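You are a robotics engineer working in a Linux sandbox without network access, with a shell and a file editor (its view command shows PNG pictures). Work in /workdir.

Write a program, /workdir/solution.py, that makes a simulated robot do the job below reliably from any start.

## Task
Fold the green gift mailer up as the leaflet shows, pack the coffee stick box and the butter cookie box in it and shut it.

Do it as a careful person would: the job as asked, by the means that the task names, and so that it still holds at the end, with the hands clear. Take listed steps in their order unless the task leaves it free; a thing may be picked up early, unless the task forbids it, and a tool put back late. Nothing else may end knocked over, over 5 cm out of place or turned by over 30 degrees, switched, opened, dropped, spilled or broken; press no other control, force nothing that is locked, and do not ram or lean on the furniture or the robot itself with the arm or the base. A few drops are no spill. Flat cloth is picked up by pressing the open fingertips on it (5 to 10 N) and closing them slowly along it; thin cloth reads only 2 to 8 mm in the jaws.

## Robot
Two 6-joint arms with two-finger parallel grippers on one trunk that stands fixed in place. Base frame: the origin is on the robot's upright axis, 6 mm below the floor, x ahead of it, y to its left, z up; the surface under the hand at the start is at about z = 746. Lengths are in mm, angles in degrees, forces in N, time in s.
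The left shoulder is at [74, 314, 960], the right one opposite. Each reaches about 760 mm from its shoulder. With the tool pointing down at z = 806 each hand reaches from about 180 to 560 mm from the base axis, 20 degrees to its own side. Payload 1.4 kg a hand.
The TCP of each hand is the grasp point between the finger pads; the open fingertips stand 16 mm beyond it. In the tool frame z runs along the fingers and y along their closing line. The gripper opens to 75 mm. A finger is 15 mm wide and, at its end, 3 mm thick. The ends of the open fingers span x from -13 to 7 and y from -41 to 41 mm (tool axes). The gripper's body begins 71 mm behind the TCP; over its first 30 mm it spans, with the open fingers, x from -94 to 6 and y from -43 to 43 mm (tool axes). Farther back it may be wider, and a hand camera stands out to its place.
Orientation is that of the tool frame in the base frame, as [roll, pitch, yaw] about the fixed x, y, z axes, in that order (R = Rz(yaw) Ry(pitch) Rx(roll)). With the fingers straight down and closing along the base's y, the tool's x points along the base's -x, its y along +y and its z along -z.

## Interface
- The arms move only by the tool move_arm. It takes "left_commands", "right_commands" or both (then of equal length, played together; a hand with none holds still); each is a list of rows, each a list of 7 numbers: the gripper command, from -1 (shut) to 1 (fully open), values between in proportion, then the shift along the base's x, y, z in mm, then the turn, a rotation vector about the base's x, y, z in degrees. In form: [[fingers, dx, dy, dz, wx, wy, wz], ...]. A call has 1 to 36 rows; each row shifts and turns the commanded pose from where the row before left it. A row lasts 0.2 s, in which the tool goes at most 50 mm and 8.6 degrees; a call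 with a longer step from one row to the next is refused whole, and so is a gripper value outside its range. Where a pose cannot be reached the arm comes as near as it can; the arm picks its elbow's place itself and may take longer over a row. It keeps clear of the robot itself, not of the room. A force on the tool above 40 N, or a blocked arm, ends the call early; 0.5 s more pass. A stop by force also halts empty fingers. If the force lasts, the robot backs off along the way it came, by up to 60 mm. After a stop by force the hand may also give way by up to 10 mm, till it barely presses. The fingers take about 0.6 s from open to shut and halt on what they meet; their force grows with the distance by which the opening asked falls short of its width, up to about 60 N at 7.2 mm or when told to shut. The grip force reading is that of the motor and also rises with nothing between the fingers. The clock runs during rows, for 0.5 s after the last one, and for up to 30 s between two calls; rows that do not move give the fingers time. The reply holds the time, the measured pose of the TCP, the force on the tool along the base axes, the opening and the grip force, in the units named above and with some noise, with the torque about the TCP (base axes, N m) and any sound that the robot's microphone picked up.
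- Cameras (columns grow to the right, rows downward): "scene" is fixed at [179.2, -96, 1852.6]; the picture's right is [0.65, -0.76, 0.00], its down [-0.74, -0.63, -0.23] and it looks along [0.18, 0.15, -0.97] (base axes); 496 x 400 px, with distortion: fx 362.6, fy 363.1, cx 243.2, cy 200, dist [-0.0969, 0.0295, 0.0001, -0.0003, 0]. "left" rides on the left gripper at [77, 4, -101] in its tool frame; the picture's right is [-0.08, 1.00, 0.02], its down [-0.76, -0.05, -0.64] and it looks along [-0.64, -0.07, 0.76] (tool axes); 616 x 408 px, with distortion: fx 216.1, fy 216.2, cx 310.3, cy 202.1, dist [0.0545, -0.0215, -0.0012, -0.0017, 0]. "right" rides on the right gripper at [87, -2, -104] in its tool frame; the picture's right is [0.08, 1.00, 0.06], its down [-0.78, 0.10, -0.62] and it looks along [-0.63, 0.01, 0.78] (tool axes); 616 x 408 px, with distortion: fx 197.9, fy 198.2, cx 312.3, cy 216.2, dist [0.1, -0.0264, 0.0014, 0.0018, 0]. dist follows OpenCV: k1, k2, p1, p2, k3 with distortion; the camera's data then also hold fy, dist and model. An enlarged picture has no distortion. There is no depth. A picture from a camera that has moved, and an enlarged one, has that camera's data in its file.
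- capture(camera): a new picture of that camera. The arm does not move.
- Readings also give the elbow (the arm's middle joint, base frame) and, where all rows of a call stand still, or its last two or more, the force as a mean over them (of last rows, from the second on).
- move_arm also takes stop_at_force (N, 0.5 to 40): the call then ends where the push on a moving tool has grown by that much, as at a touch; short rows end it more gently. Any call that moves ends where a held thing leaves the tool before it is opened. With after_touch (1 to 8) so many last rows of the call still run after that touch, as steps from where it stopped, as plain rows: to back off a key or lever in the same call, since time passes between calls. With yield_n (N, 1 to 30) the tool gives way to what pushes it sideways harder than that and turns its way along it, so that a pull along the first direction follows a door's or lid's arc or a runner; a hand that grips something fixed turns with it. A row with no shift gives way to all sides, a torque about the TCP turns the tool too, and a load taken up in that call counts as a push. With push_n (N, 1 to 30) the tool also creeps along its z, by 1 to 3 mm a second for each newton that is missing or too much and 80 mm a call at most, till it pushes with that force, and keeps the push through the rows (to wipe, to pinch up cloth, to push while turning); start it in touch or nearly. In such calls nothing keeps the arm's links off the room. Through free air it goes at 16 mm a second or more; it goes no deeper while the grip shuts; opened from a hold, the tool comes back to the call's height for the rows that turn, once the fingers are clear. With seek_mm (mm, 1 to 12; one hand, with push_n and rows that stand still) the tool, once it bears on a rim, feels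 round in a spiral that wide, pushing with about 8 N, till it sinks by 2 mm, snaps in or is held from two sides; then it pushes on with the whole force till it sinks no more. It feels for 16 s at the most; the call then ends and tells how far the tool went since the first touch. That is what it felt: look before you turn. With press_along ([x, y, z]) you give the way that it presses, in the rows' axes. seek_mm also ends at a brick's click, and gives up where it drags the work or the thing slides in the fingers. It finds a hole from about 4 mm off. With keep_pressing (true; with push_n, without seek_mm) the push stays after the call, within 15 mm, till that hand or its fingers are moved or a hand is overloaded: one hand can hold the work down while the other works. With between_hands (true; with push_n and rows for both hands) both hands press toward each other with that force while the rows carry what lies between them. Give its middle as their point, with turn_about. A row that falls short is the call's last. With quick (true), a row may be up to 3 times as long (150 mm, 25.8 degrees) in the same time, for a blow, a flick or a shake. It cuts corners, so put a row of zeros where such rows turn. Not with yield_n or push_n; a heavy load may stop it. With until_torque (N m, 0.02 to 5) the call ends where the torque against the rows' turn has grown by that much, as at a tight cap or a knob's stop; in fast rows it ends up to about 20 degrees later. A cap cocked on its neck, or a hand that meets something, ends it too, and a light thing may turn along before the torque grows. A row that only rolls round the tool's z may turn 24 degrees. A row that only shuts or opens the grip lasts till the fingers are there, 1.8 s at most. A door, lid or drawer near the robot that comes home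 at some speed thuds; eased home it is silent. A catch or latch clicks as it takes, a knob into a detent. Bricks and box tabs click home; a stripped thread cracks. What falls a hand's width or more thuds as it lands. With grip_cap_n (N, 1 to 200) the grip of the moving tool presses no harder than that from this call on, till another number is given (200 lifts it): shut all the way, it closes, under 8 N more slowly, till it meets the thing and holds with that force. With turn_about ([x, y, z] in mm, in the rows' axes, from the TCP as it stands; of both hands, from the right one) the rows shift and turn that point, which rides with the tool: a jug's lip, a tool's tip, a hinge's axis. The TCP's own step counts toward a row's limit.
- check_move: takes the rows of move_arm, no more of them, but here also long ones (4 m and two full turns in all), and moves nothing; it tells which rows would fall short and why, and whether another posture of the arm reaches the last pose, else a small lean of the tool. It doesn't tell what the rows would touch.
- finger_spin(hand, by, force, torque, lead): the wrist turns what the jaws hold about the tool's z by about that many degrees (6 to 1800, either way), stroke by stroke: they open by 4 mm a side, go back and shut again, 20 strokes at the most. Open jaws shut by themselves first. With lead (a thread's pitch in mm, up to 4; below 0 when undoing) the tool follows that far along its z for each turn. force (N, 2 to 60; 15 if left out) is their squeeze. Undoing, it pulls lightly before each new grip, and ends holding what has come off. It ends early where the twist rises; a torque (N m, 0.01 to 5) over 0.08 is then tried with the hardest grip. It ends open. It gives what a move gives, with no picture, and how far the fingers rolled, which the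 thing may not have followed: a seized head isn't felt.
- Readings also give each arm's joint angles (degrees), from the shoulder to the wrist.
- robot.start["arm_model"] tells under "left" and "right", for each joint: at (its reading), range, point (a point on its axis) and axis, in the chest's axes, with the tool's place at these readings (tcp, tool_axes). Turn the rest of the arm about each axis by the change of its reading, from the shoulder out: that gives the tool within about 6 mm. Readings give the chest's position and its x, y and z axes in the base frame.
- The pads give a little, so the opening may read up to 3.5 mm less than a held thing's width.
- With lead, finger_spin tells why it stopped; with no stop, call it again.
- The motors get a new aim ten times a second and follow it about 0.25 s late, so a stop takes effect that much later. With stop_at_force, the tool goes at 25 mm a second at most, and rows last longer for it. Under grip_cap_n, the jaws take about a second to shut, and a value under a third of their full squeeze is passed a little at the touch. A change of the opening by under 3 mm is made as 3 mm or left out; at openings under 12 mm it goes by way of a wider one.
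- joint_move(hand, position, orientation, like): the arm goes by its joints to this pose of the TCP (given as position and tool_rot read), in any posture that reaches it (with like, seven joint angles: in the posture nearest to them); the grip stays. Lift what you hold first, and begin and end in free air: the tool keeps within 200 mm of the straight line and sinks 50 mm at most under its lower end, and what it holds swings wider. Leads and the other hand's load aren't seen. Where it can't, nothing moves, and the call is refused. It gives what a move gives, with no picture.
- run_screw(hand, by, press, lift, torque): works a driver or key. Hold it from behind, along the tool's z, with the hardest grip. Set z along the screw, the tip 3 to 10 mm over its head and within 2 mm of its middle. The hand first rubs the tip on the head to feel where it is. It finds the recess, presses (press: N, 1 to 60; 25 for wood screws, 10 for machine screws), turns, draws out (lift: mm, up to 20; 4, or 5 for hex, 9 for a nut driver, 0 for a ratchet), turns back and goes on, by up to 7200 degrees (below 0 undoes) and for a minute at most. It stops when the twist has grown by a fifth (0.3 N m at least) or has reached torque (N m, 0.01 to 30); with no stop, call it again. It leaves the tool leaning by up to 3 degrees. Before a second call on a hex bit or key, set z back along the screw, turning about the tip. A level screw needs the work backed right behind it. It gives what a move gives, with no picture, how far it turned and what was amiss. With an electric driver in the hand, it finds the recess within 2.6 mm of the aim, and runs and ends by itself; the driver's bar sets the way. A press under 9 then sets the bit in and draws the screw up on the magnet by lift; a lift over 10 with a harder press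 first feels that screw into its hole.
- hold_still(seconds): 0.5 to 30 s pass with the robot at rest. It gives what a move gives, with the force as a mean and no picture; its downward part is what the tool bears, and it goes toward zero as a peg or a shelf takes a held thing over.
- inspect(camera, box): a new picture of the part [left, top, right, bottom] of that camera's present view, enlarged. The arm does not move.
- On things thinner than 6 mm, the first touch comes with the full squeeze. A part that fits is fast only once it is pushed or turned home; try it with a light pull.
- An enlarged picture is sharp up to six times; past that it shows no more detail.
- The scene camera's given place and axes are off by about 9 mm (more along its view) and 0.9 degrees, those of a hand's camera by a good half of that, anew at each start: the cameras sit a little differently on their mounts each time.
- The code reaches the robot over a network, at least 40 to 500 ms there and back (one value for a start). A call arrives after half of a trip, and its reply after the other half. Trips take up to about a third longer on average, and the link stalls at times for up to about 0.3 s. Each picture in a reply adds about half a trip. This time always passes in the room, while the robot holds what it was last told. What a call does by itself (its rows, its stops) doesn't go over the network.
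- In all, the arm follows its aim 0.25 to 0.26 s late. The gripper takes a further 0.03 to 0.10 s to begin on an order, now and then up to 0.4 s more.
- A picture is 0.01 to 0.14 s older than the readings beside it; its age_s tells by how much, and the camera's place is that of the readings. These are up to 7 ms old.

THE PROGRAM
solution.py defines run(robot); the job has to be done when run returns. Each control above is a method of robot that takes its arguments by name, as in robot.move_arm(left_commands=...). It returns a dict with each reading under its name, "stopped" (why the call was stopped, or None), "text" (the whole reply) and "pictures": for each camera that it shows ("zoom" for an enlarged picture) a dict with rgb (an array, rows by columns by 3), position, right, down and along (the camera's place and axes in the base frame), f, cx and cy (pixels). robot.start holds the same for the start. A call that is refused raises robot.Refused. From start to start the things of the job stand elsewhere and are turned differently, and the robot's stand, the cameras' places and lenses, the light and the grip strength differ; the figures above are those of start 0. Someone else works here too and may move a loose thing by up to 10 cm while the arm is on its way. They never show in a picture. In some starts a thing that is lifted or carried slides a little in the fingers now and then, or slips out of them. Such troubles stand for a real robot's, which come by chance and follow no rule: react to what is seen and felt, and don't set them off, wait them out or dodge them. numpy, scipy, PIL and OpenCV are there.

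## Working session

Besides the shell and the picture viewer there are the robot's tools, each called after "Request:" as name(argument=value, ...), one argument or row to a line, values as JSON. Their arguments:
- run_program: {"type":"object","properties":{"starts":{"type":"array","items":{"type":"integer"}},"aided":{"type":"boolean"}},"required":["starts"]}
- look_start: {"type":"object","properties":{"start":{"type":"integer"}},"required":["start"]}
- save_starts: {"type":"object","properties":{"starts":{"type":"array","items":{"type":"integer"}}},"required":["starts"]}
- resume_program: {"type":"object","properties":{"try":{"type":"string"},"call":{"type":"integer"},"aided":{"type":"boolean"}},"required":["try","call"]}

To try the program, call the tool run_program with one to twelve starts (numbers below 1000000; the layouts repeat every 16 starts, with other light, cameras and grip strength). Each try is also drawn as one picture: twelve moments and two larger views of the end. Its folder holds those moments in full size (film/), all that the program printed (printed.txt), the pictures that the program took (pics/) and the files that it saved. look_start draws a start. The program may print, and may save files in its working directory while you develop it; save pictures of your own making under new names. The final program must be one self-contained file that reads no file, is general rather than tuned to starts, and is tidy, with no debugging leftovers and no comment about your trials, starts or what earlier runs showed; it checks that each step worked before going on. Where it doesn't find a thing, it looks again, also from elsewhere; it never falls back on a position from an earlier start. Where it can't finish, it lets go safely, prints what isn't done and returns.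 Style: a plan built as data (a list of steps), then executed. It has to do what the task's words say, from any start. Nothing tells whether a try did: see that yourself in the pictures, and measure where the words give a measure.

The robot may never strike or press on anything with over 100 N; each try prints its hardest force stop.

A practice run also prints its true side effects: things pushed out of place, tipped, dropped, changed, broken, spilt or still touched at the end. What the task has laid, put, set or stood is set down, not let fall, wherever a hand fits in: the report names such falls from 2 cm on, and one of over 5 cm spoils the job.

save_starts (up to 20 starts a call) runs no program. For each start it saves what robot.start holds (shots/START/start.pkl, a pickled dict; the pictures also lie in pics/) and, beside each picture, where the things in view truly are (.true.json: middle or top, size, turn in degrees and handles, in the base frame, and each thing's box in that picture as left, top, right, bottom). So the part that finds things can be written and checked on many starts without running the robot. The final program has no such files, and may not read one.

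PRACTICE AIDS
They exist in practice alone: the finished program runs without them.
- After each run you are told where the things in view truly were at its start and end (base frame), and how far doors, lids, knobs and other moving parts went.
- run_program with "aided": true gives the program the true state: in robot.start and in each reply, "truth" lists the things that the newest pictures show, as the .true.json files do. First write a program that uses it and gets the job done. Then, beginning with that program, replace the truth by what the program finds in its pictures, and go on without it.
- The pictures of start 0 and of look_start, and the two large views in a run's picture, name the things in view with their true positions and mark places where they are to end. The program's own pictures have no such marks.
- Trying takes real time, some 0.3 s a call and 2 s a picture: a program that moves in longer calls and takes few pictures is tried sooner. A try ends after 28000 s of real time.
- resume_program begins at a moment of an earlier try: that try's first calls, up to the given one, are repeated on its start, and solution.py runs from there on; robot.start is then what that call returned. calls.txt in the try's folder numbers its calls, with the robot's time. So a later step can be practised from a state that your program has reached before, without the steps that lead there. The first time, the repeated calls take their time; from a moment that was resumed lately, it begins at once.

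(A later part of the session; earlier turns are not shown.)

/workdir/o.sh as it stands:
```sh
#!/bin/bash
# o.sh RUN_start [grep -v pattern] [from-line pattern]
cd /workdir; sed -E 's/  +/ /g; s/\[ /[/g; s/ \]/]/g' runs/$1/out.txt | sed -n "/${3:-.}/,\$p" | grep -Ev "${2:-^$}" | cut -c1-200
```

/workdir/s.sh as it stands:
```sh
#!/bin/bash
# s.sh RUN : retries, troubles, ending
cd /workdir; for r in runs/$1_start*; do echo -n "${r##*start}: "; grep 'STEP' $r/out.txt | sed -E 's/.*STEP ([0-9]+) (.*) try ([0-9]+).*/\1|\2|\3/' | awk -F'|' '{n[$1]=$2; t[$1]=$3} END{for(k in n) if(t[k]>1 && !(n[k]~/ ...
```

Request:
run_program(
  starts=[52,53,56,58,61,64,66,70,71,75,81],
  aided=true,
)

```text
start 52: the program ran to its end; ended at 324 s after 279 calls; force stops 0; side effects: gift mailer is still touched; picture: runs/053_start52/film.png
truly, at the start (base frame, mm): green gift mailer middle [328.0, 38.0, 740.0], turned -90.0 degrees; coffee stick box middle [492.0, 309.0, 748.0], turned 90.0 degrees; green gift mailer inside top [332.0, 38.0, 742.0], turned -90.0 degrees; butter cookie box middle [367.0, -337.0, 748.0], turned 21.0 degrees; green gift mailer right wall top middle [329.0, -117.0, 740.0], turned to 0.0 degrees (shut 90.0, open 0.0); green gift mailer right inner wall middle [329.0, -151.0, 740.0], turned to 0.0 degrees (shut 90.0, open 0.0); green gift mailer right outer wall middle [329.0, -82.0, 740.0], turned to -0.0 degrees (shut 90.0, open 0.0); green gift mailer right front ear middle [244.0, -71.0, 740.0], turned to -0.0 degrees (shut 90.0, open 0.0); green gift mailer right back ear middle [413.0, -70.0, 740.0], turned to 0.0 degrees (shut 90.0, open 0.0); green gift mailer front wall middle [243.0, 38.0, 740.0], turned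 to 0.0 degrees (shut 90.0, open 0.0); green gift mailer back wall middle [414.0, 38.0, 740.0], turned to -0.0 degrees (shut 90.0, open 0.0); green gift mailer right lid wing middle [498.0, -62.0, 740.0], turned to 0.0 degrees (shut 90.0, open 0.0); green gift mailer lid middle [498.0, 38.0, 740.0], turned to -0.0 degrees (shut 90.0, open 0.0); green station plug middle [553.0, 442.0, 745.0], turned -99.0 degrees; blue station plug middle [586.0, 533.0, 744.0], turned -156.0 degrees; green gift mailer left front ear middle [244.0, 147.0, 740.0], turned to -0.0 degrees (shut 90.0, open 0.0)
truly, at the end (base frame, mm): green gift mailer middle [356.0, 66.0, 740.0], turned -85.0 degrees; coffee stick box middle [492.0, 309.0, 748.0], turned 90.0 degrees; green gift mailer inside top [360.0, 66.0, 742.0], turned -85.0 degrees; butter cookie box middle [367.0, -337.0, 748.0], turned 21.0 degrees; green gift mailer front wall middle [271.0, 58.0, 744.0], turned to 5.9 degrees (shut 90.0, open 0.0); green gift mailer right front ear middle [282.0, -50.0, 744.0], turned to 0.0 degrees (shut 90.0, open 0.0); green gift mailer right outer wall middle [366.0, -54.0, 740.0], turned to 0.0 degrees (shut 90.0, open 0.0); green gift mailer left front ear middle [263.0, 167.0, 743.0], turned to 0.0 degrees (shut 90.0, open 0.0); green gift mailer right wall top middle [369.0, -89.0, 740.0], turned to -0.1 degrees (shut 90.0, open 0.0); green gift mailer left inner wall middle [339.0, 254.0, 740.0], turned to 0.1 degrees (shut 90.0, open 0.0); green gift mailer left wall top middle [342.0, 220.0, 740.0], turned to -0.1 degrees (shut 90.0, open 0.0); green gift mailer back wall middle [441.0, 73.0, 740.0], turned to -0.0 degrees (shut 90.0, open 0.0); green gift mailer right inner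 wall middle [372.0, -123.0, 740.0], turned to 0.1 degrees (shut 90.0, open 0.0); green gift mailer left outer wall middle [345.0, 185.0, 740.0], turned to 0.0 degrees (shut 90.0, open 0.0); green gift mailer right back ear middle [449.0, -33.0, 750.0], turned to 23.4 degrees (shut 90.0, open 0.0); green gift mailer left back ear middle [430.0, 180.0, 750.0], turned to 22.4 degrees (shut 90.0, open 0.0)
truly, parts that move: green gift mailer right wall top turns from 90 (shut) to 0 (open) degrees: 0 at the start, -0.1 to 0 on the way, -0.1 at the end; green gift mailer right inner wall turns from 90 (shut) to 0 (open) degrees: 0 at the start, 0 to 0.1 on the way, 0.1 at the end; green gift mailer right outer wall turns from 90 (shut) to 0 (open) degrees: -0 at the start, -0 to 0.1 on the way, 0 at the end; green gift mailer right front ear turns from 90 (shut) to 0 (open) degrees: -0 at the start, -0 to -0 on the way, 0 at the end; green gift mailer right back ear turns from 90 (shut) to 0 (open) degrees: 0 at the start, 0 to 53.5 on the way, 23.4 at the end; green gift mailer front wall turns from 90 (shut) to 0 (open) degrees: 0 at the start, 0 to 7 on the way, 5.9 at the end; green gift mailer back wall turns from 90 (shut) to 0 (open) degrees: -0 at the start, -0.1 to 0.1 on the way, -0 at the end; green gift mailer right lid wing turns from 90 (shut) to 0 (open) degrees: 0 at the start, 0 to 0.1 on the way, 0.1 at the end

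start 53: the program ran to its end; ended at 1486 s after 1002 calls; force stops 1, the hardest at 40 N; side effects: none; picture: runs/053_start53/film.png
truly, at the start (base frame, mm): green gift mailer middle [351.0, 111.0, 746.0], turned -69.0 degrees; coffee stick box middle [424.0, 396.0, 754.0], turned 29.0 degrees; green gift mailer inside top [355.0, 113.0, 748.0], turned -69.0 degrees; butter cookie box middle [546.0, -198.0, 754.0], turned 129.0 degrees; green station plug middle [421.0, 545.0, 751.0], turned -82.0 degrees; blue station plug middle [409.0, 595.0, 750.0], turned -107.0 degrees; green gift mailer left inner wall middle [282.0, 288.0, 746.0], turned to 0.0 degrees (shut 90.0, open 0.0); green gift mailer left wall top middle [295.0, 256.0, 746.0], turned to 0.0 degrees (shut 90.0, open 0.0); red station plug middle [622.0, -346.0, 750.0], turned 103.0 degrees; yellow station plug middle [631.0, -380.0, 750.0], turned 103.0 degrees; purple station plug middle [639.0, -414.0, 750.0], turned 103.0 degrees; green gift mailer left outer wall middle [307.0, 223.0, 746.0], turned to -0.0 degrees (shut 90.0, open 0.0); green gift mailer right inner wall middle [420.0, -65.0, 746.0], turned to 0.0 degrees (shut 90.0, open 0.0); green gift mailer left back ear middle [390.0, 243.0, 746.0], turned to 0.0 degrees (shut 90.0, open 0.0); green gift mailer left front ear middle [233.0, 182.0, 746.0], turned to -0.0 degrees (shut 90.0, open 0.0); green gift mailer right front ear middle [312.0, -20.0, 746.0], turned to -0.0 degrees (shut 90.0, open 0.0)
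truly, at the end (base frame, mm): green gift mailer middle [385.0, 2.0, 746.0], turned -89.0 degrees; green station plug middle [421.0, 545.0, 751.0], turned -82.0 degrees; blue station plug middle [409.0, 595.0, 750.0], turned -107.0 degrees; green station lead middle [630.0, 555.0, 747.0]; blue station lead middle [598.0, 663.0, 747.0]; green gift mailer left wall top middle [384.0, 87.0, 810.0], turned to 81.0 degrees (shut 90.0, open 0.0); green gift mailer left outer wall middle [383.0, 90.0, 778.0], turned to 89.6 degrees (shut 90.0, open 0.0); yellow station plug middle [631.0, -380.0, 750.0], turned 103.0 degrees; purple station plug middle [639.0, -414.0, 750.0], turned 103.0 degrees; green gift mailer left inner wall middle [384.0, 83.0, 779.0], turned to 98.2 degrees (shut 90.0, open 0.0); red station plug middle [622.0, -346.0, 750.0], turned 103.0 degrees; green gift mailer left lid wing middle [385.0, 77.0, 784.0], turned to 95.2 degrees (shut 90.0, open 0.0); green gift mailer right wall top middle [386.0, -83.0, 810.0], turned to 81.9 degrees (shut 90.0, open 0.0)
truly, parts that move: green gift mailer left inner wall turns from 90 (shut) to 0 (open) degrees: 0 at the start, 0 to 109.4 on the way, 98.2 at the end; green gift mailer left wall top turns from 90 (shut) to 0 (open) degrees: 0 at the start, -0.1 to 98.7 on the way, 81 at the end; green gift mailer left outer wall turns from 90 (shut) to 0 (open) degrees: -0 at the start, -0 to 90.4 on the way, 89.6 at the end; green gift mailer right inner wall turns from 90 (shut) to 0 (open) degrees: 0 at the start, 0 to 109.7 on the way, 97.4 at the end; green gift mailer left back ear turns from 90 (shut) to 0 (open) degrees: 0 at the start, 0 to 153.7 on the way, 89.5 at the end; green gift mailer left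 front ear turns from 90 (shut) to 0 (open) degrees: -0 at the start, -69.9 to 156.4 on the way, 89.5 at the end; green gift mailer right front ear turns from 90 (shut) to 0 (open) degrees: -0 at the start, -69.9 to 154.1 on the way, 89.5 at the end; green gift mailer left lid wing turns from 90 (shut) to 0 (open) degrees: 0 at the start, -1.4 to 166.7 on the way, 95.2 at the end

start 56: the program ran to its end; ended at 1386 s after 973 calls; force stops 0; side effects: none; picture: runs/053_start56/film.png
truly, at the start (base frame, mm): green gift mailer middle [474.0, 123.0, 734.0], turned -90.0 degrees; coffee stick box middle [491.0, 416.0, 742.0], turned -50.0 degrees; green gift mailer inside top [478.0, 123.0, 735.0], turned -90.0 degrees; butter cookie box middle [354.0, -275.0, 742.0], turned 48.0 degrees; green gift mailer right front ear middle [391.0, 14.0, 734.0], turned to -0.0 degrees (shut 90.0, open 0.0); green gift mailer right inner wall middle [475.0, -66.0, 734.0], turned to 0.0 degrees (shut 90.0, open 0.0); green gift mailer right wall top middle [475.0, -32.0, 734.0], turned to 0.0 degrees (shut 90.0, open 0.0); green gift mailer right outer wall middle [475.0, 3.0, 734.0], turned to -0.0 degrees (shut 90.0, open 0.0); green gift mailer front wall middle [389.0, 123.0, 734.0], turned to 0.0 degrees (shut 90.0, open 0.0); green gift mailer right back ear middle [559.0, 15.0, 734.0], turned to 0.0 degrees (shut 90.0, open 0.0); green gift mailer back wall middle [560.0, 124.0, 734.0], turned to -0.0 degrees (shut 90.0, open 0.0); green gift mailer left front ear middle [390.0, 231.0, 734.0], turned to -0.0 degrees (shut 90.0, open 0.0); green gift mailer right lid wing middle [645.0, 24.0, 734.0], turned to 0.0 degrees (shut 90.0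, open 0.0); green gift mailer left outer wall middle [474.0, 243.0, 734.0], turned to -0.0 degrees (shut 90.0, open 0.0); green gift mailer left inner wall middle [474.0, 312.0, 734.0], turned to 0.0 degrees (shut 90.0, open 0.0); green gift mailer left wall top middle [474.0, 278.0, 734.0], turned to 0.0 degrees (shut 90.0, open 0.0)
truly, at the end (base frame, mm): green gift mailer middle [398.0, 0.0, 734.0], turned -90.0 degrees; purple station plug middle [525.0, -482.0, 738.0], turned 88.0 degrees; yellow station plug middle [527.0, -447.0, 738.0], turned 88.0 degrees; red station plug middle [528.0, -412.0, 738.0], turned 88.0 degrees; green station plug middle [581.0, 491.0, 738.0], turned 95.0 degrees; blue station plug middle [581.0, 624.0, 738.0], turned -124.0 degrees; green gift mailer right wall top middle [398.0, -85.0, 798.0], turned to 81.3 degrees (shut 90.0, open 0.0); green gift mailer right outer wall middle [398.0, -89.0, 766.0], turned to 89.6 degrees (shut 90.0, open 0.0); green gift mailer right inner wall middle [398.0, -82.0, 767.0], turned to 97.9 degrees (shut 90.0, open 0.0); green gift mailer right lid wing middle [399.0, -75.0, 772.0], turned to 94.9 degrees (shut 90.0, open 0.0)
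truly, parts that move: green gift mailer right front ear turns from 90 (shut) to 0 (open) degrees: -0 at the start, -69.8 to 158 on the way, 89.5 at the end; green gift mailer right inner wall turns from 90 (shut) to 0 (open) degrees: 0 at the start, 0 to 107.5 on the way, 97.9 at the end; green gift mailer right wall top turns from 90 (shut) to 0 (open) degrees: 0 at the start, -0.1 to 99.4 on the way, 81.3 at the end; green gift mailer right outer wall turns from 90 (shut) to 0 (open) degrees: -0 at the start, -0 to 90.4 on the way, 89.6 at the end; green gift mailer front wall turns from 90 (shut) to 0 (open) degrees: 0 at the start, 0 to 158.5 on the way, 89.3 at the end; green gift mailer right back ear turns from 90 (shut) to 0 (open) degrees: 0 at the start, 0 to 155.8 on the way, 90 at the end; green gift mailer back wall turns from 90 (shut) to 0 (open) degrees: -0 at the start, -0 to 91.2 on the way, 91 at the end; green gift mailer left front ear turns from 90 (shut) to 0 (open) degrees: -0 at the start, -69.8 to 158.8 on the way, 89.5 at the end

start 58: the program ran to its end; ended at 1203 s after 899 calls; force stops 0; side effects: none; picture: runs/053_start58/film.png
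truly, at the start (base frame, mm): green gift mailer middle [347.0, -35.0, 750.0], turned -77.0 degrees; coffee stick box middle [418.0, 221.0, 758.0], turned 95.0 degrees; green gift mailer inside top [351.0, -34.0, 751.0], turned -77.0 degrees; butter cookie box middle [390.0, -391.0, 758.0], turned 34.0 degrees; green gift mailer right wall top middle [382.0, -186.0, 750.0], turned to 0.0 degrees (shut 90.0, open 0.0); green gift mailer right inner wall middle [389.0, -219.0, 750.0], turned to 0.0 degrees (shut 90.0, open 0.0); green gift mailer right outer wall middle [374.0, -152.0, 750.0], turned to -0.0 degrees (shut 90.0, open 0.0); green gift mailer right front ear middle [289.0, -159.0, 750.0], turned to -0.0 degrees (shut 90.0, open 0.0); green gift mailer left front ear middle [241.0, 53.0, 750.0], turned to -0.0 degrees (shut 90.0, open 0.0); green gift mailer left outer wall middle [321.0, 82.0, 750.0], turned to -0.0 degrees (shut 90.0, open 0.0); green gift mailer right back ear middle [453.0, -122.0, 750.0], turned to 0.0 degrees (shut 90.0, open 0.0); green gift mailer left wall top middle [313.0, 116.0, 750.0], turned to 0.0 degrees (shut 90.0, open 0.0); green gift mailer front wall middle [264.0, -54.0, 750.0], turned to 0.0 degrees (shut 90.0, open 0.0); green gift mailer left inner wall middle [306.0, 150.0, 750.0], turned to 0.0 degrees (shut 90.0, open 0.0); green gift mailer left back ear middle [405.0, 90.0, 750.0], turned to 0.0 degrees (shut 90.0, open 0.0); green gift mailer back wall middle [431.0, -16.0, 750.0], turned to -0.0 degrees (shut 90.0, open 0.0)
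truly, at the end (base frame, mm): green gift mailer middle [394.0, 2.0, 750.0], turned -91.0 degrees; green station plug middle [513.0, 373.0, 753.0], turned 94.0 degrees; blue station plug middle [573.0, 472.0, 753.0], turned -152.0 degrees; red station plug middle [476.0, -535.0, 753.0], turned 87.0 degrees; yellow station plug middle [475.0, -570.0, 753.0], turned 87.0 degrees; purple station plug middle [473.0, -605.0, 753.0], turned 87.0 degrees; green station lead middle [722.0, 366.0, 751.0]; blue station lead middle [727.0, 368.0, 753.0]; green gift mailer left wall top middle [395.0, 87.0, 813.0], turned to 80.6 degrees (shut 90.0, open 0.0); green gift mailer left outer wall middle [395.0, 91.0, 781.0], turned to 89.6 degrees (shut 90.0, open 0.0); green gift mailer left inner wall middle [395.0, 84.0, 783.0], turned to 98.6 degrees (shut 90.0, open 0.0); green gift mailer left lid wing middle [396.0, 77.0, 787.0], turned to 95.4 degrees (shut 90.0, open 0.0); green gift mailer right wall top middle [393.0, -83.0, 813.0], turned to 81.0 degrees (shut 90.0, open 0.0); green gift mailer right outer wall middle [393.0, -86.0, 781.0], turned to 89.6 degrees (shut 90.0, open 0.0)
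truly, parts that move: green gift mailer right wall top turns from 90 (shut) to 0 (open) degrees: 0 at the start, -0.1 to 99.4 on the way, 81 at the end; green gift mailer right inner wall turns from 90 (shut) to 0 (open) degrees: 0 at the start, 0 to 107.7 on the way, 98.3 at the end; green gift mailer right outer wall turns from 90 (shut) to 0 (open) degrees: -0 at the start, -0.3 to 90.4 on the way, 89.6 at the end; green gift mailer right front ear turns from 90 (shut) to 0 (open) degrees: -0 at the start, -67.4 to 157.7 on the way, 89.5 at the end; green gift mailer left front ear turns from 90 (shut) to 0 (open) degrees: -0 at the start, -67.4 to 158.3 on the way, 89.5 at the end; green gift mailer left outer wall turns from 90 (shut) to 0 (open) degrees: -0 at the start, -0.1 to 90.5 on the way, 89.6 at the end; green gift mailer right back ear turns from 90 (shut) to 0 (open) degrees: 0 at the start, 0 to 156.6 on the way, 89.5 at the end; green gift mailer left wall top turns from 90 (shut) to 0 (open) degrees: 0 at the start, -0.1 to 99.3 on the way, 80.6 at the end

start 61: the program ran to its end; ended at 1035 s after 850 calls; force stops 0; side effects: none; picture: runs/053_start61/film.png
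truly, at the start (base frame, mm): green gift mailer middle [454.0, 33.0, 734.0], turned -111.0 degrees; coffee stick box middle [515.0, 337.0, 742.0], turned -44.0 degrees; green gift mailer inside top [457.0, 32.0, 735.0], turned -111.0 degrees; butter cookie box middle [521.0, -323.0, 742.0], turned -14.0 degrees; red station plug middle [605.0, -475.0, 738.0], turned 89.0 degrees; yellow station plug middle [604.0, -510.0, 738.0], turned 89.0 degrees; green gift mailer right inner wall middle [387.0, -144.0, 734.0], turned to 0.0 degrees (shut 90.0, open 0.0); green gift mailer left front ear middle [414.0, 165.0, 734.0], turned to -0.0 degrees (shut 90.0, open 0.0); purple station plug middle [603.0, -545.0, 738.0], turned 89.0 degrees
truly, at the end (base frame, mm): green gift mailer middle [409.0, 11.0, 734.0], turned -88.0 degrees; red station plug middle [605.0, -475.0, 738.0], turned 89.0 degrees; yellow station plug middle [604.0, -510.0, 738.0], turned 89.0 degrees; purple station plug middle [603.0, -545.0, 738.0], turned 89.0 degrees; green gift mailer left wall top middle [406.0, 96.0, 797.0], turned to 81.7 degrees (shut 90.0, open 0.0)
truly, parts that move: green gift mailer right inner wall turns from 90 (shut) to 0 (open) degrees: 0 at the start, -0.6 to 105.2 on the way, 98.5 at the end; green gift mailer left front ear turns from 90 (shut) to 0 (open) degrees: -0 at the start, -70.8 to 157.6 on the way, 89.5 at the end; green gift mailer left inner wall turns from 90 (shut) to 0 (open) degrees: 0 at the start, 0 to 110.3 on the way, 97.6 at the end; green gift mailer left wall top turns from 90 (shut) to 0 (open) degrees: 0 at the start, -0.1 to 99.3 on the way, 81.7 at the end; green gift mailer left outer wall turns from 90 (shut) to 0 (open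) degrees: -0 at the start, -0 to 90.4 on the way, 89.6 at the end; green gift mailer left back ear turns from 90 (shut) to 0 (open) degrees: 0 at the start, 0 to 156.8 on the way, 89.5 at the end; green gift mailer front wall turns from 90 (shut) to 0 (open) degrees: 0 at the start, 0 to 158.8 on the way, 89.3 at the end; green gift mailer left lid wing turns from 90 (shut) to 0 (open) degrees: 0 at the start, -1 to 167.9 on the way, 94.8 at the end

start 64: the program ran to its end; ended at 1306 s after 1024 calls; force stops 0; side effects: none; picture: runs/053_start64/film.png
truly, at the start (base frame, mm): green gift mailer middle [480.0, 100.0, 747.0], turned -78.0 degrees; coffee stick box middle [521.0, 375.0, 755.0], turned 156.0 degrees; green gift mailer inside top [484.0, 101.0, 749.0], turned -78.0 degrees; butter cookie box middle [474.0, -286.0, 755.0], turned 88.0 degrees; yellow station plug middle [554.0, -467.0, 751.0], turned 86.0 degrees; red station plug middle [557.0, -432.0, 751.0], turned 86.0 degrees; purple station plug middle [552.0, -501.0, 751.0], turned 86.0 degrees; green gift mailer left inner wall middle [442.0, 285.0, 747.0], turned to 0.0 degrees (shut 90.0, open 0.0); blue station plug middle [618.0, 521.0, 751.0], turned -95.0 degrees; green station plug middle [611.0, 460.0, 751.0], turned -75.0 degrees; green gift mailer left wall top middle [449.0, 252.0, 747.0], turned to 0.0 degrees (shut 90.0, open 0.0); green gift mailer left outer wall middle [456.0, 217.0, 747.0], turned to -0.0 degrees (shut 90.0, open 0.0); green gift mailer left front ear middle [376.0, 189.0, 747.0], turned to -0.0 degrees (shut 90.0, open 0.0)
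truly, at the end (base frame, mm): green gift mailer middle [384.0, 1.0, 747.0], turned -90.0 degrees; yellow station plug middle [554.0, -467.0, 751.0], turned 86.0 degrees; red station plug middle [557.0, -432.0, 751.0], turned 86.0 degrees; green station plug middle [611.0, 460.0, 751.0], turned -75.0 degrees; blue station plug middle [618.0, 521.0, 751.0], turned -95.0 degrees; green gift mailer left wall top middle [383.0, 86.0, 811.0], turned to 81.7 degrees (shut 90.0, open 0.0); green gift mailer left outer wall middle [383.0, 89.0, 779.0], turned to 89.6 degrees (shut 90.0, open 0.0); green gift mailer right wall top middle [384.0, -85.0, 811.0], turned to 81.0 degrees (shut 90.0, open 0.0)
truly, parts that move: green gift mailer left inner wall turns from 90 (shut) to 0 (open) degrees: 0 at the start, -7.1 to 108.9 on the way, 97.6 at the end; green gift mailer left wall top turns from 90 (shut) to 0 (open) degrees: 0 at the start, -0.1 to 99.1 on the way, 81.7 at the end; green gift mailer left outer wall turns from 90 (shut) to 0 (open) degrees: -0 at the start, -0.2 to 90.5 on the way, 89.6 at the end; green gift mailer left front ear turns from 90 (shut) to 0 (open) degrees: -0 at the start, -69.7 to 157.2 on the way, 89.5 at the end; green gift mailer left back ear turns from 90 (shut) to 0 (open) degrees: 0 at the start, 0 to 157.7 on the way, 89.5 at the end; green gift mailer left lid wing turns from 90 (shut) to 0 (open) degrees: 0 at the start, -0.6 to 167.6 on the way, 94.5 at the end; green gift mailer back wall turns from 90 (shut) to 0 (open) degrees: -0 at the start, -0 to 91.2 on the way, 91 at the end; green gift mailer front wall turns from 90 (shut) to 0 (open) degrees: 0 at the start, 0 to 158.5 on the way, 89.3 at the end

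start 66: the program ran to its end; ended at 1311 s after 921 calls; force stops 0; side effects: none; picture: runs/053_start66/film.png
truly, at the start (base frame, mm): green gift mailer middle [324.0, 22.0, 738.0], turned -109.0 degrees; coffee stick box middle [399.0, 351.0, 746.0], turned 67.0 degrees; green gift mailer inside top [327.0, 21.0, 740.0], turned -109.0 degrees; butter cookie box middle [390.0, -252.0, 746.0], turned 16.0 degrees; green gift mailer right outer wall middle [285.0, -91.0, 738.0], turned to -0.0 degrees (shut 90.0, open 0.0); green gift mailer right back ear middle [368.0, -108.0, 738.0], turned to 0.0 degrees (shut 90.0, open 0.0); green gift mailer right wall top middle [274.0, -124.0, 738.0], turned to 0.0 degrees (shut 90.0, open 0.0); green gift mailer right inner wall middle [262.0, -157.0, 738.0], turned to 0.0 degrees (shut 90.0, open 0.0); green gift mailer right front ear middle [209.0, -53.0, 738.0], turned to -0.0 degrees (shut 90.0, open 0.0); green gift mailer back wall middle [405.0, -5.0, 738.0], turned to -0.0 degrees (shut 90.0, open 0.0); green gift mailer right lid wing middle [452.0, -127.0, 738.0], turned to 0.0 degrees (shut 90.0, open 0.0); green gift mailer front wall middle [243.0, 50.0, 738.0], turned to 0.0 degrees (shut 90.0, open 0.0); green gift mailer left front ear middle [279.0, 153.0, 738.0], turned to -0.0 degrees (shut 90.0, open 0.0); green gift mailer lid middle [484.0, -32.0, 738.0], turned to -0.0 degrees (shut 90.0, open 0.0); green gift mailer left outer wall middle [363.0, 136.0, 738.0], turned to -0.0 degrees (shut 90.0, open 0.0); green gift mailer left wall top middle [374.0, 169.0, 738.0], turned to 0.0 degrees (shut 90.0, open 0.0)
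truly, at the end (base frame, mm): green gift mailer middle [390.0, 1.0, 738.0], turned -90.0 degrees; yellow station plug middle [414.0, -490.0, 742.0], turned 83.0 degrees; purple station plug middle [409.0, -524.0, 742.0], turned 83.0 degrees; red station plug middle [418.0, -455.0, 742.0], turned 83.0 degrees; green station plug middle [545.0, 418.0, 743.0], turned 92.0 degrees; blue station plug middle [549.0, 543.0, 742.0], turned -128.0 degrees; green gift mailer left wall top middle [390.0, 86.0, 802.0], turned to 80.6 degrees (shut 90.0, open 0.0); green gift mailer right wall top middle [390.0, -85.0, 802.0], turned to 81.3 degrees (shut 90.0, open 0.0); green gift mailer left outer wall middle [390.0, 89.0, 770.0], turned to 89.6 degrees (shut 90.0, open 0.0); green gift mailer right outer wall middle [390.0, -88.0, 770.0], turned to 89.6 degrees (shut 90.0, open 0.0)
truly, parts that move: green gift mailer right outer wall turns from 90 (shut) to 0 (open) degrees: -0 at the start, -0 to 90.4 on the way, 89.6 at the end; green gift mailer right back ear turns from 90 (shut) to 0 (open) degrees: 0 at the start, 0 to 157.3 on the way, 89.5 at the end; green gift mailer right wall top turns from 90 (shut) to 0 (open) degrees: 0 at the start, -0.1 to 99.3 on the way, 81.3 at the end; green gift mailer right inner wall turns from 90 (shut) to 0 (open) degrees: 0 at the start, 0 to 108.3 on the way, 98 at the end; green gift mailer right front ear turns from 90 (shut) to 0 (open) degrees: -0 at the start, -70.3 to 157.7 on the way, 89.5 at the end; green gift mailer back wall turns from 90 (shut) to 0 (open) degrees: -0 at the start, -0 to 91.2 on the way, 91 at the end; green gift mailer right lid wing turns from 90 (shut) to 0 (open) degrees: 0 at the start, 0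 to 167.8 on the way, 95.2 at the end; green gift mailer front wall turns from 90 (shut) to 0 (open) degrees: 0 at the start, 0 to 158.7 on the way, 89.3 at the end

start 70: the program ran to its end; ended at 1393 s after 1016 calls; force stops 0; side effects: none; picture: runs/053_start70/film.png
truly, at the start (base frame, mm): green gift mailer middle [420.0, 94.0, 749.0], turned -83.0 degrees; coffee stick box middle [431.0, 354.0, 757.0], turned 154.0 degrees; green gift mailer inside top [424.0, 94.0, 750.0], turned -83.0 degrees; butter cookie box middle [317.0, -341.0, 757.0], turned 35.0 degrees; green gift mailer left front ear middle [324.0, 192.0, 749.0], turned to -0.0 degrees (shut 90.0, open 0.0); green gift mailer left outer wall middle [406.0, 213.0, 749.0], turned to -0.0 degrees (shut 90.0, open 0.0); green gift mailer left wall top middle [401.0, 248.0, 749.0], turned to 0.0 degrees (shut 90.0, open 0.0); green gift mailer right front ear middle [350.0, -24.0, 749.0], turned to -0.0 degrees (shut 90.0, open 0.0); green gift mailer left inner wall middle [397.0, 282.0, 749.0], turned to 0.0 degrees (shut 90.0, open 0.0); green gift mailer front wall middle [336.0, 83.0, 749.0], turned to 0.0 degrees (shut 90.0, open 0.0); green gift mailer right inner wall middle [443.0, -94.0, 749.0], turned to 0.0 degrees (shut 90.0, open 0.0); green gift mailer right wall top middle [439.0, -60.0, 749.0], turned to 0.0 degrees (shut 90.0, open 0.0); green gift mailer right outer wall middle [435.0, -25.0, 749.0], turned to -0.0 degrees (shut 90.0, open 0.0); green gift mailer left back ear middle [491.0, 212.0, 749.0], turned to 0.0 degrees (shut 90.0, open 0.0); green gift mailer back wall middle [505.0, 104.0, 749.0], turned to -0.0 degrees (shut 90.0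, open 0.0); green gift mailer right back ear middle [517.0, -4.0, 749.0], turned to 0.0 degrees (shut 90.0, open 0.0)
truly, at the end (base frame, mm): green gift mailer middle [396.0, 7.0, 749.0], turned -92.0 degrees; yellow station plug middle [359.0, -499.0, 753.0], turned 77.0 degrees; red station plug middle [367.0, -465.0, 753.0], turned 77.0 degrees; purple station plug middle [351.0, -533.0, 753.0], turned 77.0 degrees; green station plug middle [577.0, 445.0, 753.0], turned -106.0 degrees; blue station plug middle [586.0, 479.0, 753.0], turned -103.0 degrees; green gift mailer right wall top middle [392.0, -79.0, 812.0], turned to 81.3 degrees (shut 90.0, open 0.0); green gift mailer right outer wall middle [392.0, -82.0, 780.0], turned to 89.6 degrees (shut 90.0, open 0.0); green gift mailer left wall top middle [400.0, 92.0, 812.0], turned to 90.7 degrees (shut 90.0, open 0.0); green gift mailer right inner wall middle [392.0, -75.0, 782.0], turned to 98.0 degrees (shut 90.0, open 0.0); green gift mailer right lid wing middle [394.0, -68.0, 786.0], turned to 95.5 degrees (shut 90.0, open 0.0); green gift mailer left outer wall middle [400.0, 95.0, 780.0], turned to 89.6 degrees (shut 90.0, open 0.0)
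truly, parts that move: green gift mailer left front ear turns from 90 (shut) to 0 (open) degrees: -0 at the start, -63.6 to 156.2 on the way, 89.5 at the end; green gift mailer left outer wall turns from 90 (shut) to 0 (open) degrees: -0 at the start, -1.2 to 90.4 on the way, 89.6 at the end; green gift mailer left wall top turns from 90 (shut) to 0 (open) degrees: 0 at the start, -0.3 to 99.4 on the way, 90.7 at the end; green gift mailer right front ear turns from 90 (shut) to 0 (open) degrees: -0 at the start, -63.6 to 157.5 on the way, 89.6 at the end; green gift mailer left inner wall turns from 90 (shut) to 0 (open) degrees: 0 at the start, -4.6 to 109.3 on the way, 88.7 at the end; green gift mailer front wall turns from 90 (shut) to 0 (open) degrees: 0 at the start, 0 to 156.4 on the way, 89.3 at the end; green gift mailer right inner wall turns from 90 (shut) to 0 (open) degrees: 0 at the start, 0 to 110.2 on the way, 98 at the end; green gift mailer right wall top turns from 90 (shut) to 0 (open) degrees: 0 at the start, -0.1 to 99 on the way, 81.3 at the end

start 71: the program ran to its end; ended at 1147 s after 761 calls; force stops 0; side effects: none; picture: runs/053_start71/film.png
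truly, at the start (base frame, mm): green gift mailer middle [476.0, 193.0, 747.0], turned -77.0 degrees; coffee stick box middle [549.0, 512.0, 755.0], turned 91.0 degrees; green gift mailer inside top [480.0, 194.0, 748.0], turned -77.0 degrees; butter cookie box middle [535.0, -143.0, 755.0], turned -154.0 degrees; green gift mailer left inner wall middle [435.0, 377.0, 747.0], turned to 0.0 degrees (shut 90.0, open 0.0); green gift mailer left front ear middle [370.0, 280.0, 747.0], turned to -0.0 degrees (shut 90.0, open 0.0); green gift mailer left wall top middle [442.0, 344.0, 747.0], turned to 0.0 degrees (shut 90.0, open 0.0); green gift mailer left outer wall middle [450.0, 310.0, 747.0], turned to -0.0 degrees (shut 90.0, open 0.0); yellow station plug middle [690.0, -316.0, 750.0], turned 98.0 degrees; purple station plug middle [695.0, -351.0, 750.0], turned 98.0 degrees; red station plug middle [685.0, -281.0, 750.0], turned 98.0 degrees
truly, at the end (base frame, mm): green gift mailer middle [431.0, 28.0, 747.0], turned -89.0 degrees; coffee stick box middle [549.0, 512.0, 755.0], turned 91.0 degrees; green gift mailer inside top [435.0, 28.0, 748.0], turned -89.0 degrees; butter cookie box middle [485.0, -361.0, 755.0], turned -90.0 degrees; green station plug middle [579.0, 611.0, 750.0], turned 127.0 degrees; green gift mailer right inner wall middle [433.0, -161.0, 747.0], turned to -0.1 degrees (shut 90.0, open 0.0); green gift mailer left wall top middle [430.0, 114.0, 810.0], turned to 80.5 degrees (shut 90.0, open 0.0); green gift mailer left front ear middle [400.0, 113.0, 776.0], turned to 89.5 degrees (shut 90.0, open 0.0); green gift mailer left lid wing middle [490.0, 129.0, 862.0], turned to -1.4 degrees (shut 90.0, open 0.0); green gift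 mailer left outer wall middle [429.0, 117.0, 778.0], turned to 89.6 degrees (shut 90.0, open 0.0); green gift mailer left inner wall middle [430.0, 110.0, 780.0], turned to 98.8 degrees (shut 90.0, open 0.0); green gift mailer right wall top middle [433.0, -126.0, 747.0], turned to -0.4 degrees (shut 90.0, open 0.0); blue station plug middle [552.0, 724.0, 750.0], turned -99.0 degrees; green gift mailer left back ear middle [461.0, 114.0, 778.0], turned to 89.5 degrees (shut 90.0, open 0.0)
truly, parts that move: green gift mailer left inner wall turns from 90 (shut) to 0 (open) degrees: 0 at the start, 0 to 110.1 on the way, 98.8 at the end; green gift mailer left front ear turns from 90 (shut) to 0 (open) degrees: -0 at the start, -71.4 to 157.9 on the way, 89.5 at the end; green gift mailer left wall top turns from 90 (shut) to 0 (open) degrees: 0 at the start, -0.1 to 99 on the way, 80.5 at the end; green gift mailer left outer wall turns from 90 (shut) to 0 (open) degrees: -0 at the start, -0 to 90.5 on the way, 89.6 at the end; green gift mailer left back ear turns from 90 (shut) to 0 (open) degrees: 0 at the start, 0 to 156.7 on the way, 89.5 at the end; green gift mailer left lid wing turns from 90 (shut) to 0 (open) degrees: 0 at the start, -1.6 to 0.1 on the way, -1.4 at the end; green gift mailer front wall turns from 90 (shut) to 0 (open) degrees: 0 at the start, 0 to 159 on the way, 90.6 at the end; green gift mailer back wall turns from 90 (shut) to 0 (open) degrees: -0 at the start, -0 to 87.7 on the way, 86.7 at the end

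start 75: the program ran to its end; ended at 1183 s after 964 calls; force stops 0; side effects: none; picture: runs/053_start75/film.png
truly, at the start (base frame, mm): green gift mailer middle [467.0, 121.0, 732.0], turned -53.0 degrees; coffee stick box middle [461.0, 444.0, 740.0], turned 5.0 degrees; green gift mailer inside top [470.0, 123.0, 734.0], turned -53.0 degrees; butter cookie box middle [624.0, -179.0, 740.0], turned 99.0 degrees; green gift mailer left inner wall middle [354.0, 272.0, 732.0], turned to 0.0 degrees (shut 90.0, open 0.0); green gift mailer left wall top middle [374.0, 245.0, 732.0], turned to 0.0 degrees (shut 90.0, open 0.0); green gift mailer left back ear middle [469.0, 258.0, 732.0], turned to 0.0 degrees (shut 90.0, open 0.0); green gift mailer left outer wall middle [395.0, 217.0, 732.0], turned to -0.0 degrees (shut 90.0, open 0.0); green gift mailer left lid wing middle [543.0, 302.0, 732.0], turned to 0.0 degrees (shut 90.0, open 0.0); green gift mailer left front ear middle [335.0, 157.0, 732.0], turned to -0.0 degrees (shut 90.0, open 0.0); green gift mailer back wall middle [536.0, 172.0, 732.0], turned to -0.0 degrees (shut 90.0, open 0.0); green gift mailer lid middle [603.0, 222.0, 732.0], turned to -0.0 degrees (shut 90.0, open 0.0); green gift mailer front wall middle [399.0, 70.0, 732.0], turned to 0.0 degrees (shut 90.0, open 0.0); green gift mailer tuck flap middle [667.0, 270.0, 732.0], turned to -0.0 degrees (shut 90.0, open 0.0); green station plug middle [585.0, 536.0, 736.0], turned 158.0 degrees; green gift mailer right back ear middle [600.0, 84.0, 732.0], turned to 0.0 degrees (shut 90.0, open 0.0)
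truly, at the end (base frame, mm): green gift mailer middle [429.0, 12.0, 732.0], turned -85.0 degrees; blue station plug middle [534.0, 612.0, 736.0], turned -82.0 degrees; green station plug middle [585.0, 536.0, 736.0], turned 158.0 degrees; green gift mailer left wall top middle [421.0, 96.0, 796.0], turned to 81.6 degrees (shut 90.0, open 0.0); green gift mailer left outer wall middle [421.0, 100.0, 764.0], turned to 89.6 degrees (shut 90.0, open 0.0); green gift mailer left inner wall middle [422.0, 93.0, 765.0], turned to 97.7 degrees (shut 90.0, open 0.0)
truly, parts that move: green gift mailer left inner wall turns from 90 (shut) to 0 (open) degrees: 0 at the start, 0 to 110.7 on the way, 97.7 at the end; green gift mailer left wall top turns from 90 (shut) to 0 (open) degrees: 0 at the start, -0.1 to 99.3 on the way, 81.6 at the end; green gift mailer left back ear turns from 90 (shut) to 0 (open) degrees: 0 at the start, 0 to 156.7 on the way, 89.5 at the end; green gift mailer left outer wall turns from 90 (shut) to 0 (open) degrees: -0 at the start, -0 to 90.5 on the way, 89.6 at the end; green gift mailer left lid wing turns from 90 (shut) to 0 (open) degrees: 0 at the start, -3.5 to 166.2 on the way, 93.5 at the end; green gift mailer left front ear turns from 90 (shut) to 0 (open) degrees: -0 at the start, -70.6 to 157 on the way, 89.5 at the end; green gift mailer back wall turns from 90 (shut) to 0 (open) degrees: -0 at the start, -0 to 91.2 on the way, 91 at the end; green gift mailer lid turns from 90 (shut) to 0 (open) degrees: -0 at the start, -2.3 to 91.4 on the way, 91.4 at the end

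start 81: the program ran to its end; ended at 1263 s after 948 calls; force stops 0; side effects: none; picture: runs/053_start81/film.png
truly, at the start (base frame, mm): green gift mailer middle [332.0, 165.0, 749.0], turned -98.0 degrees; coffee stick box middle [378.0, 493.0, 757.0], turned -121.0 degrees; green gift mailer inside top [336.0, 165.0, 750.0], turned -98.0 degrees; butter cookie box middle [423.0, -135.0, 757.0], turned 26.0 degrees; green gift mailer left inner wall middle [357.0, 353.0, 749.0], turned to 0.0 degrees (shut 90.0, open 0.0); green gift mailer left wall top middle [353.0, 319.0, 749.0], turned to 0.0 degrees (shut 90.0, open 0.0); green gift mailer left outer wall middle [348.0, 284.0, 749.0], turned to -0.0 degrees (shut 90.0, open 0.0); green gift mailer left front ear middle [263.0, 284.0, 749.0], turned to -0.0 degrees (shut 90.0, open 0.0); green gift mailer left back ear middle [430.0, 262.0, 749.0], turned to 0.0 degrees (shut 90.0, open 0.0); green gift mailer front wall middle [248.0, 177.0, 749.0], turned to 0.0 degrees (shut 90.0, open 0.0); green gift mailer left lid wing middle [514.0, 242.0, 749.0], turned to 0.0 degrees (shut 90.0, open 0.0); green gift mailer back wall middle [417.0, 154.0, 749.0], turned to -0.0 degrees (shut 90.0, open 0.0); yellow station plug middle [569.0, -303.0, 752.0], turned 100.0 degrees; purple station plug middle [575.0, -337.0, 752.0], turned 100.0 degrees; red station plug middle [563.0, -269.0, 752.0], turned 100.0 degrees; green station plug middle [428.0, 642.0, 753.0], turned 142.0 degrees
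truly, at the end (base frame, mm): green gift mailer middle [392.0, -1.0, 749.0], turned -91.0 degrees; green station plug middle [428.0, 642.0, 753.0], turned 142.0 degrees; blue station plug middle [391.0, 685.0, 752.0], turned -80.0 degrees; purple station plug middle [575.0, -337.0, 752.0], turned 100.0 degrees; yellow station plug middle [569.0, -303.0, 752.0], turned 100.0 degrees; red station plug middle [563.0, -269.0, 752.0], turned 100.0 degrees; green gift mailer right wall top middle [391.0, -86.0, 812.0], turned to 82.4 degrees (shut 90.0, open 0.0); green gift mailer right outer wall middle [391.0, -90.0, 780.0], turned to 89.6 degrees (shut 90.0, open 0.0); green gift mailer right inner wall middle [391.0, -83.0, 782.0], turned to 96.9 degrees (shut 90.0, open 0.0); green gift mailer right lid wing middle [392.0, -77.0, 787.0], turned to 93.9 degrees (shut 90.0, open 0.0); green gift mailer left wall top middle [393.0, 84.0, 812.0], turned to 81.5 degrees (shut 90.0, open 0.0)
truly, parts that move: green gift mailer left inner wall turns from 90 (shut) to 0 (open) degrees: 0 at the start, -6.8 to 106.8 on the way, 97.8 at the end; green gift mailer left wall top turns from 90 (shut) to 0 (open) degrees: 0 at the start, -0.1 to 99.1 on the way, 81.5 at the end; green gift mailer left outer wall turns from 90 (shut) to 0 (open) degrees: -0 at the start, -0 to 90.5 on the way, 89.6 at the end; green gift mailer left front ear turns from 90 (shut) to 0 (open) degrees: -0 at the start, -69.1 to 157.4 on the way, 89.5 at the end; green gift mailer left back ear turns from 90 (shut) to 0 (open) degrees: 0 at the start, 0 to 156.6 on the way, 89.5 at the end; green gift mailer front wall turns from 90 (shut) to 0 (open) degrees: 0 at the start, 0 to 158.3 on the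 way, 89.2 at the end; green gift mailer left lid wing turns from 90 (shut) to 0 (open) degrees: 0 at the start, -1.7 to 167.5 on the way, 95 at the end; green gift mailer back wall turns from 90 (shut) to 0 (open) degrees: -0 at the start, -0 to 91.2 on the way, 91.1 at the end
```

```bash
cd /workdir && ./s.sh 053 | cut -c1-140 | sed 's/slide blank before robot x2; //'; for r in runs/053_start*; do echo -n "${r##*start}: "; grep -A1 'PRY 62' $r/out.txt | sed -E 's/.*PRY ([0-9]+)\.[0-9] ([0-9]+) \(([0-9]+), ([0-9]+)\) (.*)/\3 \5/; s/.*LOOK.*\] (tilt [0-9] )?[A-Za-z]+ ([-0-9]+\/[-0-9a-z]+).*/>\2;/' | grep -v '^--' | tr '\n' ' '; echo; done;  ./o.sh 053_start52 xxx 'edge of the front wall try 1' | cut -c1-150 | head -16
```

```text
52:  front wall x4; 
    [251] TROUBLE a move ended early: right hand out of reach, approached as far as the arm can
    [256] TROUBLE a move ended early: right hand out of reach, approached as far as the arm can
    [261] TROUBLE a move ended early: right hand out of reach, approached as far as the arm can
    [266] TROUBLE a move ended early: right hand out of reach, approached as far as the arm can
    [271] TROUBLE a move ended early: right hand out of reach, approached as far as the arm can
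    [276] TROUBLE a move ended early: right hand out of reach, approached as far as the arm can
    [279] STOPPED
53:  front wall x5; lock left side wall x2; 
    [284] TROUBLE a move ended early: stopped in row 2 (right hand): the force on the tool passed its limit at 40 N (the readings are from a
    [677] TROUBLE the left hand is off its path
    [1000] LOOK 0.79 moved [1.1 0.8 0.1] err [1.4 0.2 0. 0. ] lid 86/nan tuck 86/nan
56:  front wall x2; lock left side wall x2; pack cookie box x2; 
    [624] TROUBLE the left hand is off its path
    [795] TROUBLE the butter cookie box is not in the hand
    [971] LOOK 0.81 moved [ 0.6 2. -0.1] err [0.7 0.1 0. 0.2] lid 96/91 tuck 84/88
58:  front wall x2; lock left side wall x2; 
    [583] TROUBLE the left hand is off its path
    [897] LOOK 0.8 moved [1.2 0.5 0.2] err [ 2. -0.1 0. 0.2] lid 86/91 tuck 87/nan
61: 
    [848] LOOK 0.73 moved [ 0.8 0.4 -0. ] err [1.8 0.3 0. 0. ] lid 87/nan tuck 86/nan
64: lock left side wall x3; lock right side wall x2; 
    [601] TROUBLE the left hand is off its path
    [636] TROUBLE the left hand is off its path
    [749] TROUBLE the tabs of the right side wall did not click
    [1022] LOOK 0.78 moved [ 0.9 1.5 -0. ] err [1.5 1.1 0. 0.1] lid 96/nan tuck 80/nan
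66:  front wall x2; 
    [919] LOOK 0.82 moved [0.6 1.2 0. ] err [1.1 0.3 0. 0.1] lid 96/nan tuck 84/nan
70: get coffee box out of way x2; lock left side wall x4; 
    [104] TROUBLE the coffee stick box is not where it was
    [606] TROUBLE the left hand is off its path
    [651] TROUBLE the left side wall did not roll over
    [710] TROUBLE the tabs of the left side wall did not click
    [1014] LOOK 0.79 moved [ 1.5 1.1 -0.2] err [1.8 0.6 0. 0.1] lid 86/nan tuck 86/nan Ltop 82/91! Linner 98/89!
71: lock right side wall x4; 
    [633] TROUBLE the right hand is off its path
    [670] TROUBLE the right hand is off its path
    [708] TROUBLE the right hand is off its path
    [748] TROUBLE the right hand is off its path
    [761] Not done: raise and lock the right side wall; straighten the tray; pac
75: get cookie box out of way x2; lock left side wall x2; pack cookie box x2; 
    [610] TROUBLE the left hand is off its path
    [783] TROUBLE the butter cookie box is not in the hand
    [962] LOOK 0.82 moved [ 0.4 1.3 -0.1] err [1.2 1. 0. 0.1] lid 96/91 tuck 80/88
81:  front wall x2; lock left side wall x3; 
    [597] TROUBLE the left hand is off its path
    [633] TROUBLE the left hand is off its path
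    [946] LOOK 0.69 moved [ 0.7 0.9 -0. ] err [1.7 0.4 0. 0.1] lid 86/nan tuck 86/nan
52: 13 4.0 -5.5 >10/7; 
53: 13 4.8 -6.4 >-0/0; 13 4.99 -5.11 [305] NOTE None {'stops so far': '1, the hardest at 40 N'} 17 7.1 -3.9 [323] NOTE None {'stops so far': '1, the hardest at 40 N'} 13 5.66 -3.54 [341] NOTE None {'stops so far': '1, the hardest at 40 N'} 
56: 13 2.9 -6.6 >12/8; 17 0.91 -3.09 >21/18; 
58: 13 -1.2 -6.0 >2/3; 17 5.29 -1.81 >19/15; 
61: 13 6.5 -2.9 >19/15; 
64: 13 7.8 -7.0 >19/16; 
66: 13 6.0 -5.8 >16/13; 17 10.55 1.25 >27/24; 
70: 13 5.0 -6.7 >18/14; 
71: 13 6.9 -4.0 >18/14; 
75: 13 5.6 -3.6 >18/15; 
81: 13 6.61 -3.79 >3/nan; 17 6.62 -1.18 >17/nan; 
[228] STEP 13 lift the edge of the front wall try 1 time 282.7 real 262
[236] PRY 62.6 0 (13, 17) 4.0 -5.5
[243] LOOK 0.91 moved [-0.6 -1.1 0.1] err [0.7 -0.9 0. 0.1] front 10/7
[244] STEP 13 lift the edge of the front wall try 2 time 303.0 real 283
[251] NOTE None {'right hand out of reach, approached as far as the arm can': "row 2 (row 2: the arm would meet the robot's body; short by 11.0 mm and
[251] TROUBLE a move ended early: right hand out of reach, approached as far as the arm can
[254] PEEK trouble moved [-0.5 0.9 0. 0.] tilt 0 front=6 Lbe=22 Rbe=23
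[256] NOTE None {'right hand out of reach, approached as far as the arm can': "row 2 (row 2: the arm would meet the robot's body; short by 9.0 mm and 
[256] TROUBLE a move ended early: right hand out of reach, approached as far as the arm can
[259] PEEK trouble moved [-0.5 0.9 0. 0.] tilt 0 front=6 Lbe=22 Rbe=23
[260] STEP 13 lift the edge of the front wall try 3 time 316.2 real 299
[261] NOTE None {'right hand out of reach, approached as far as the arm can': "row 1 (row 1: the arm would meet the robot's body; short by 16.0 mm and
[261] TROUBLE a move ended early: right hand out of reach, approached as far as the arm can
[264] PEEK trouble moved [-0.5 0.9 0. 0.] tilt 0 front=6 Lbe=22 Rbe=23
[266] NOTE None {'right hand out of reach, approached as far as the arm can': "row 2 (row 2: the arm would meet the robot's body; short by 13.0 mm and
[266] TROUBLE a move ended early: right hand out of reach, approached as far as the arm can
```

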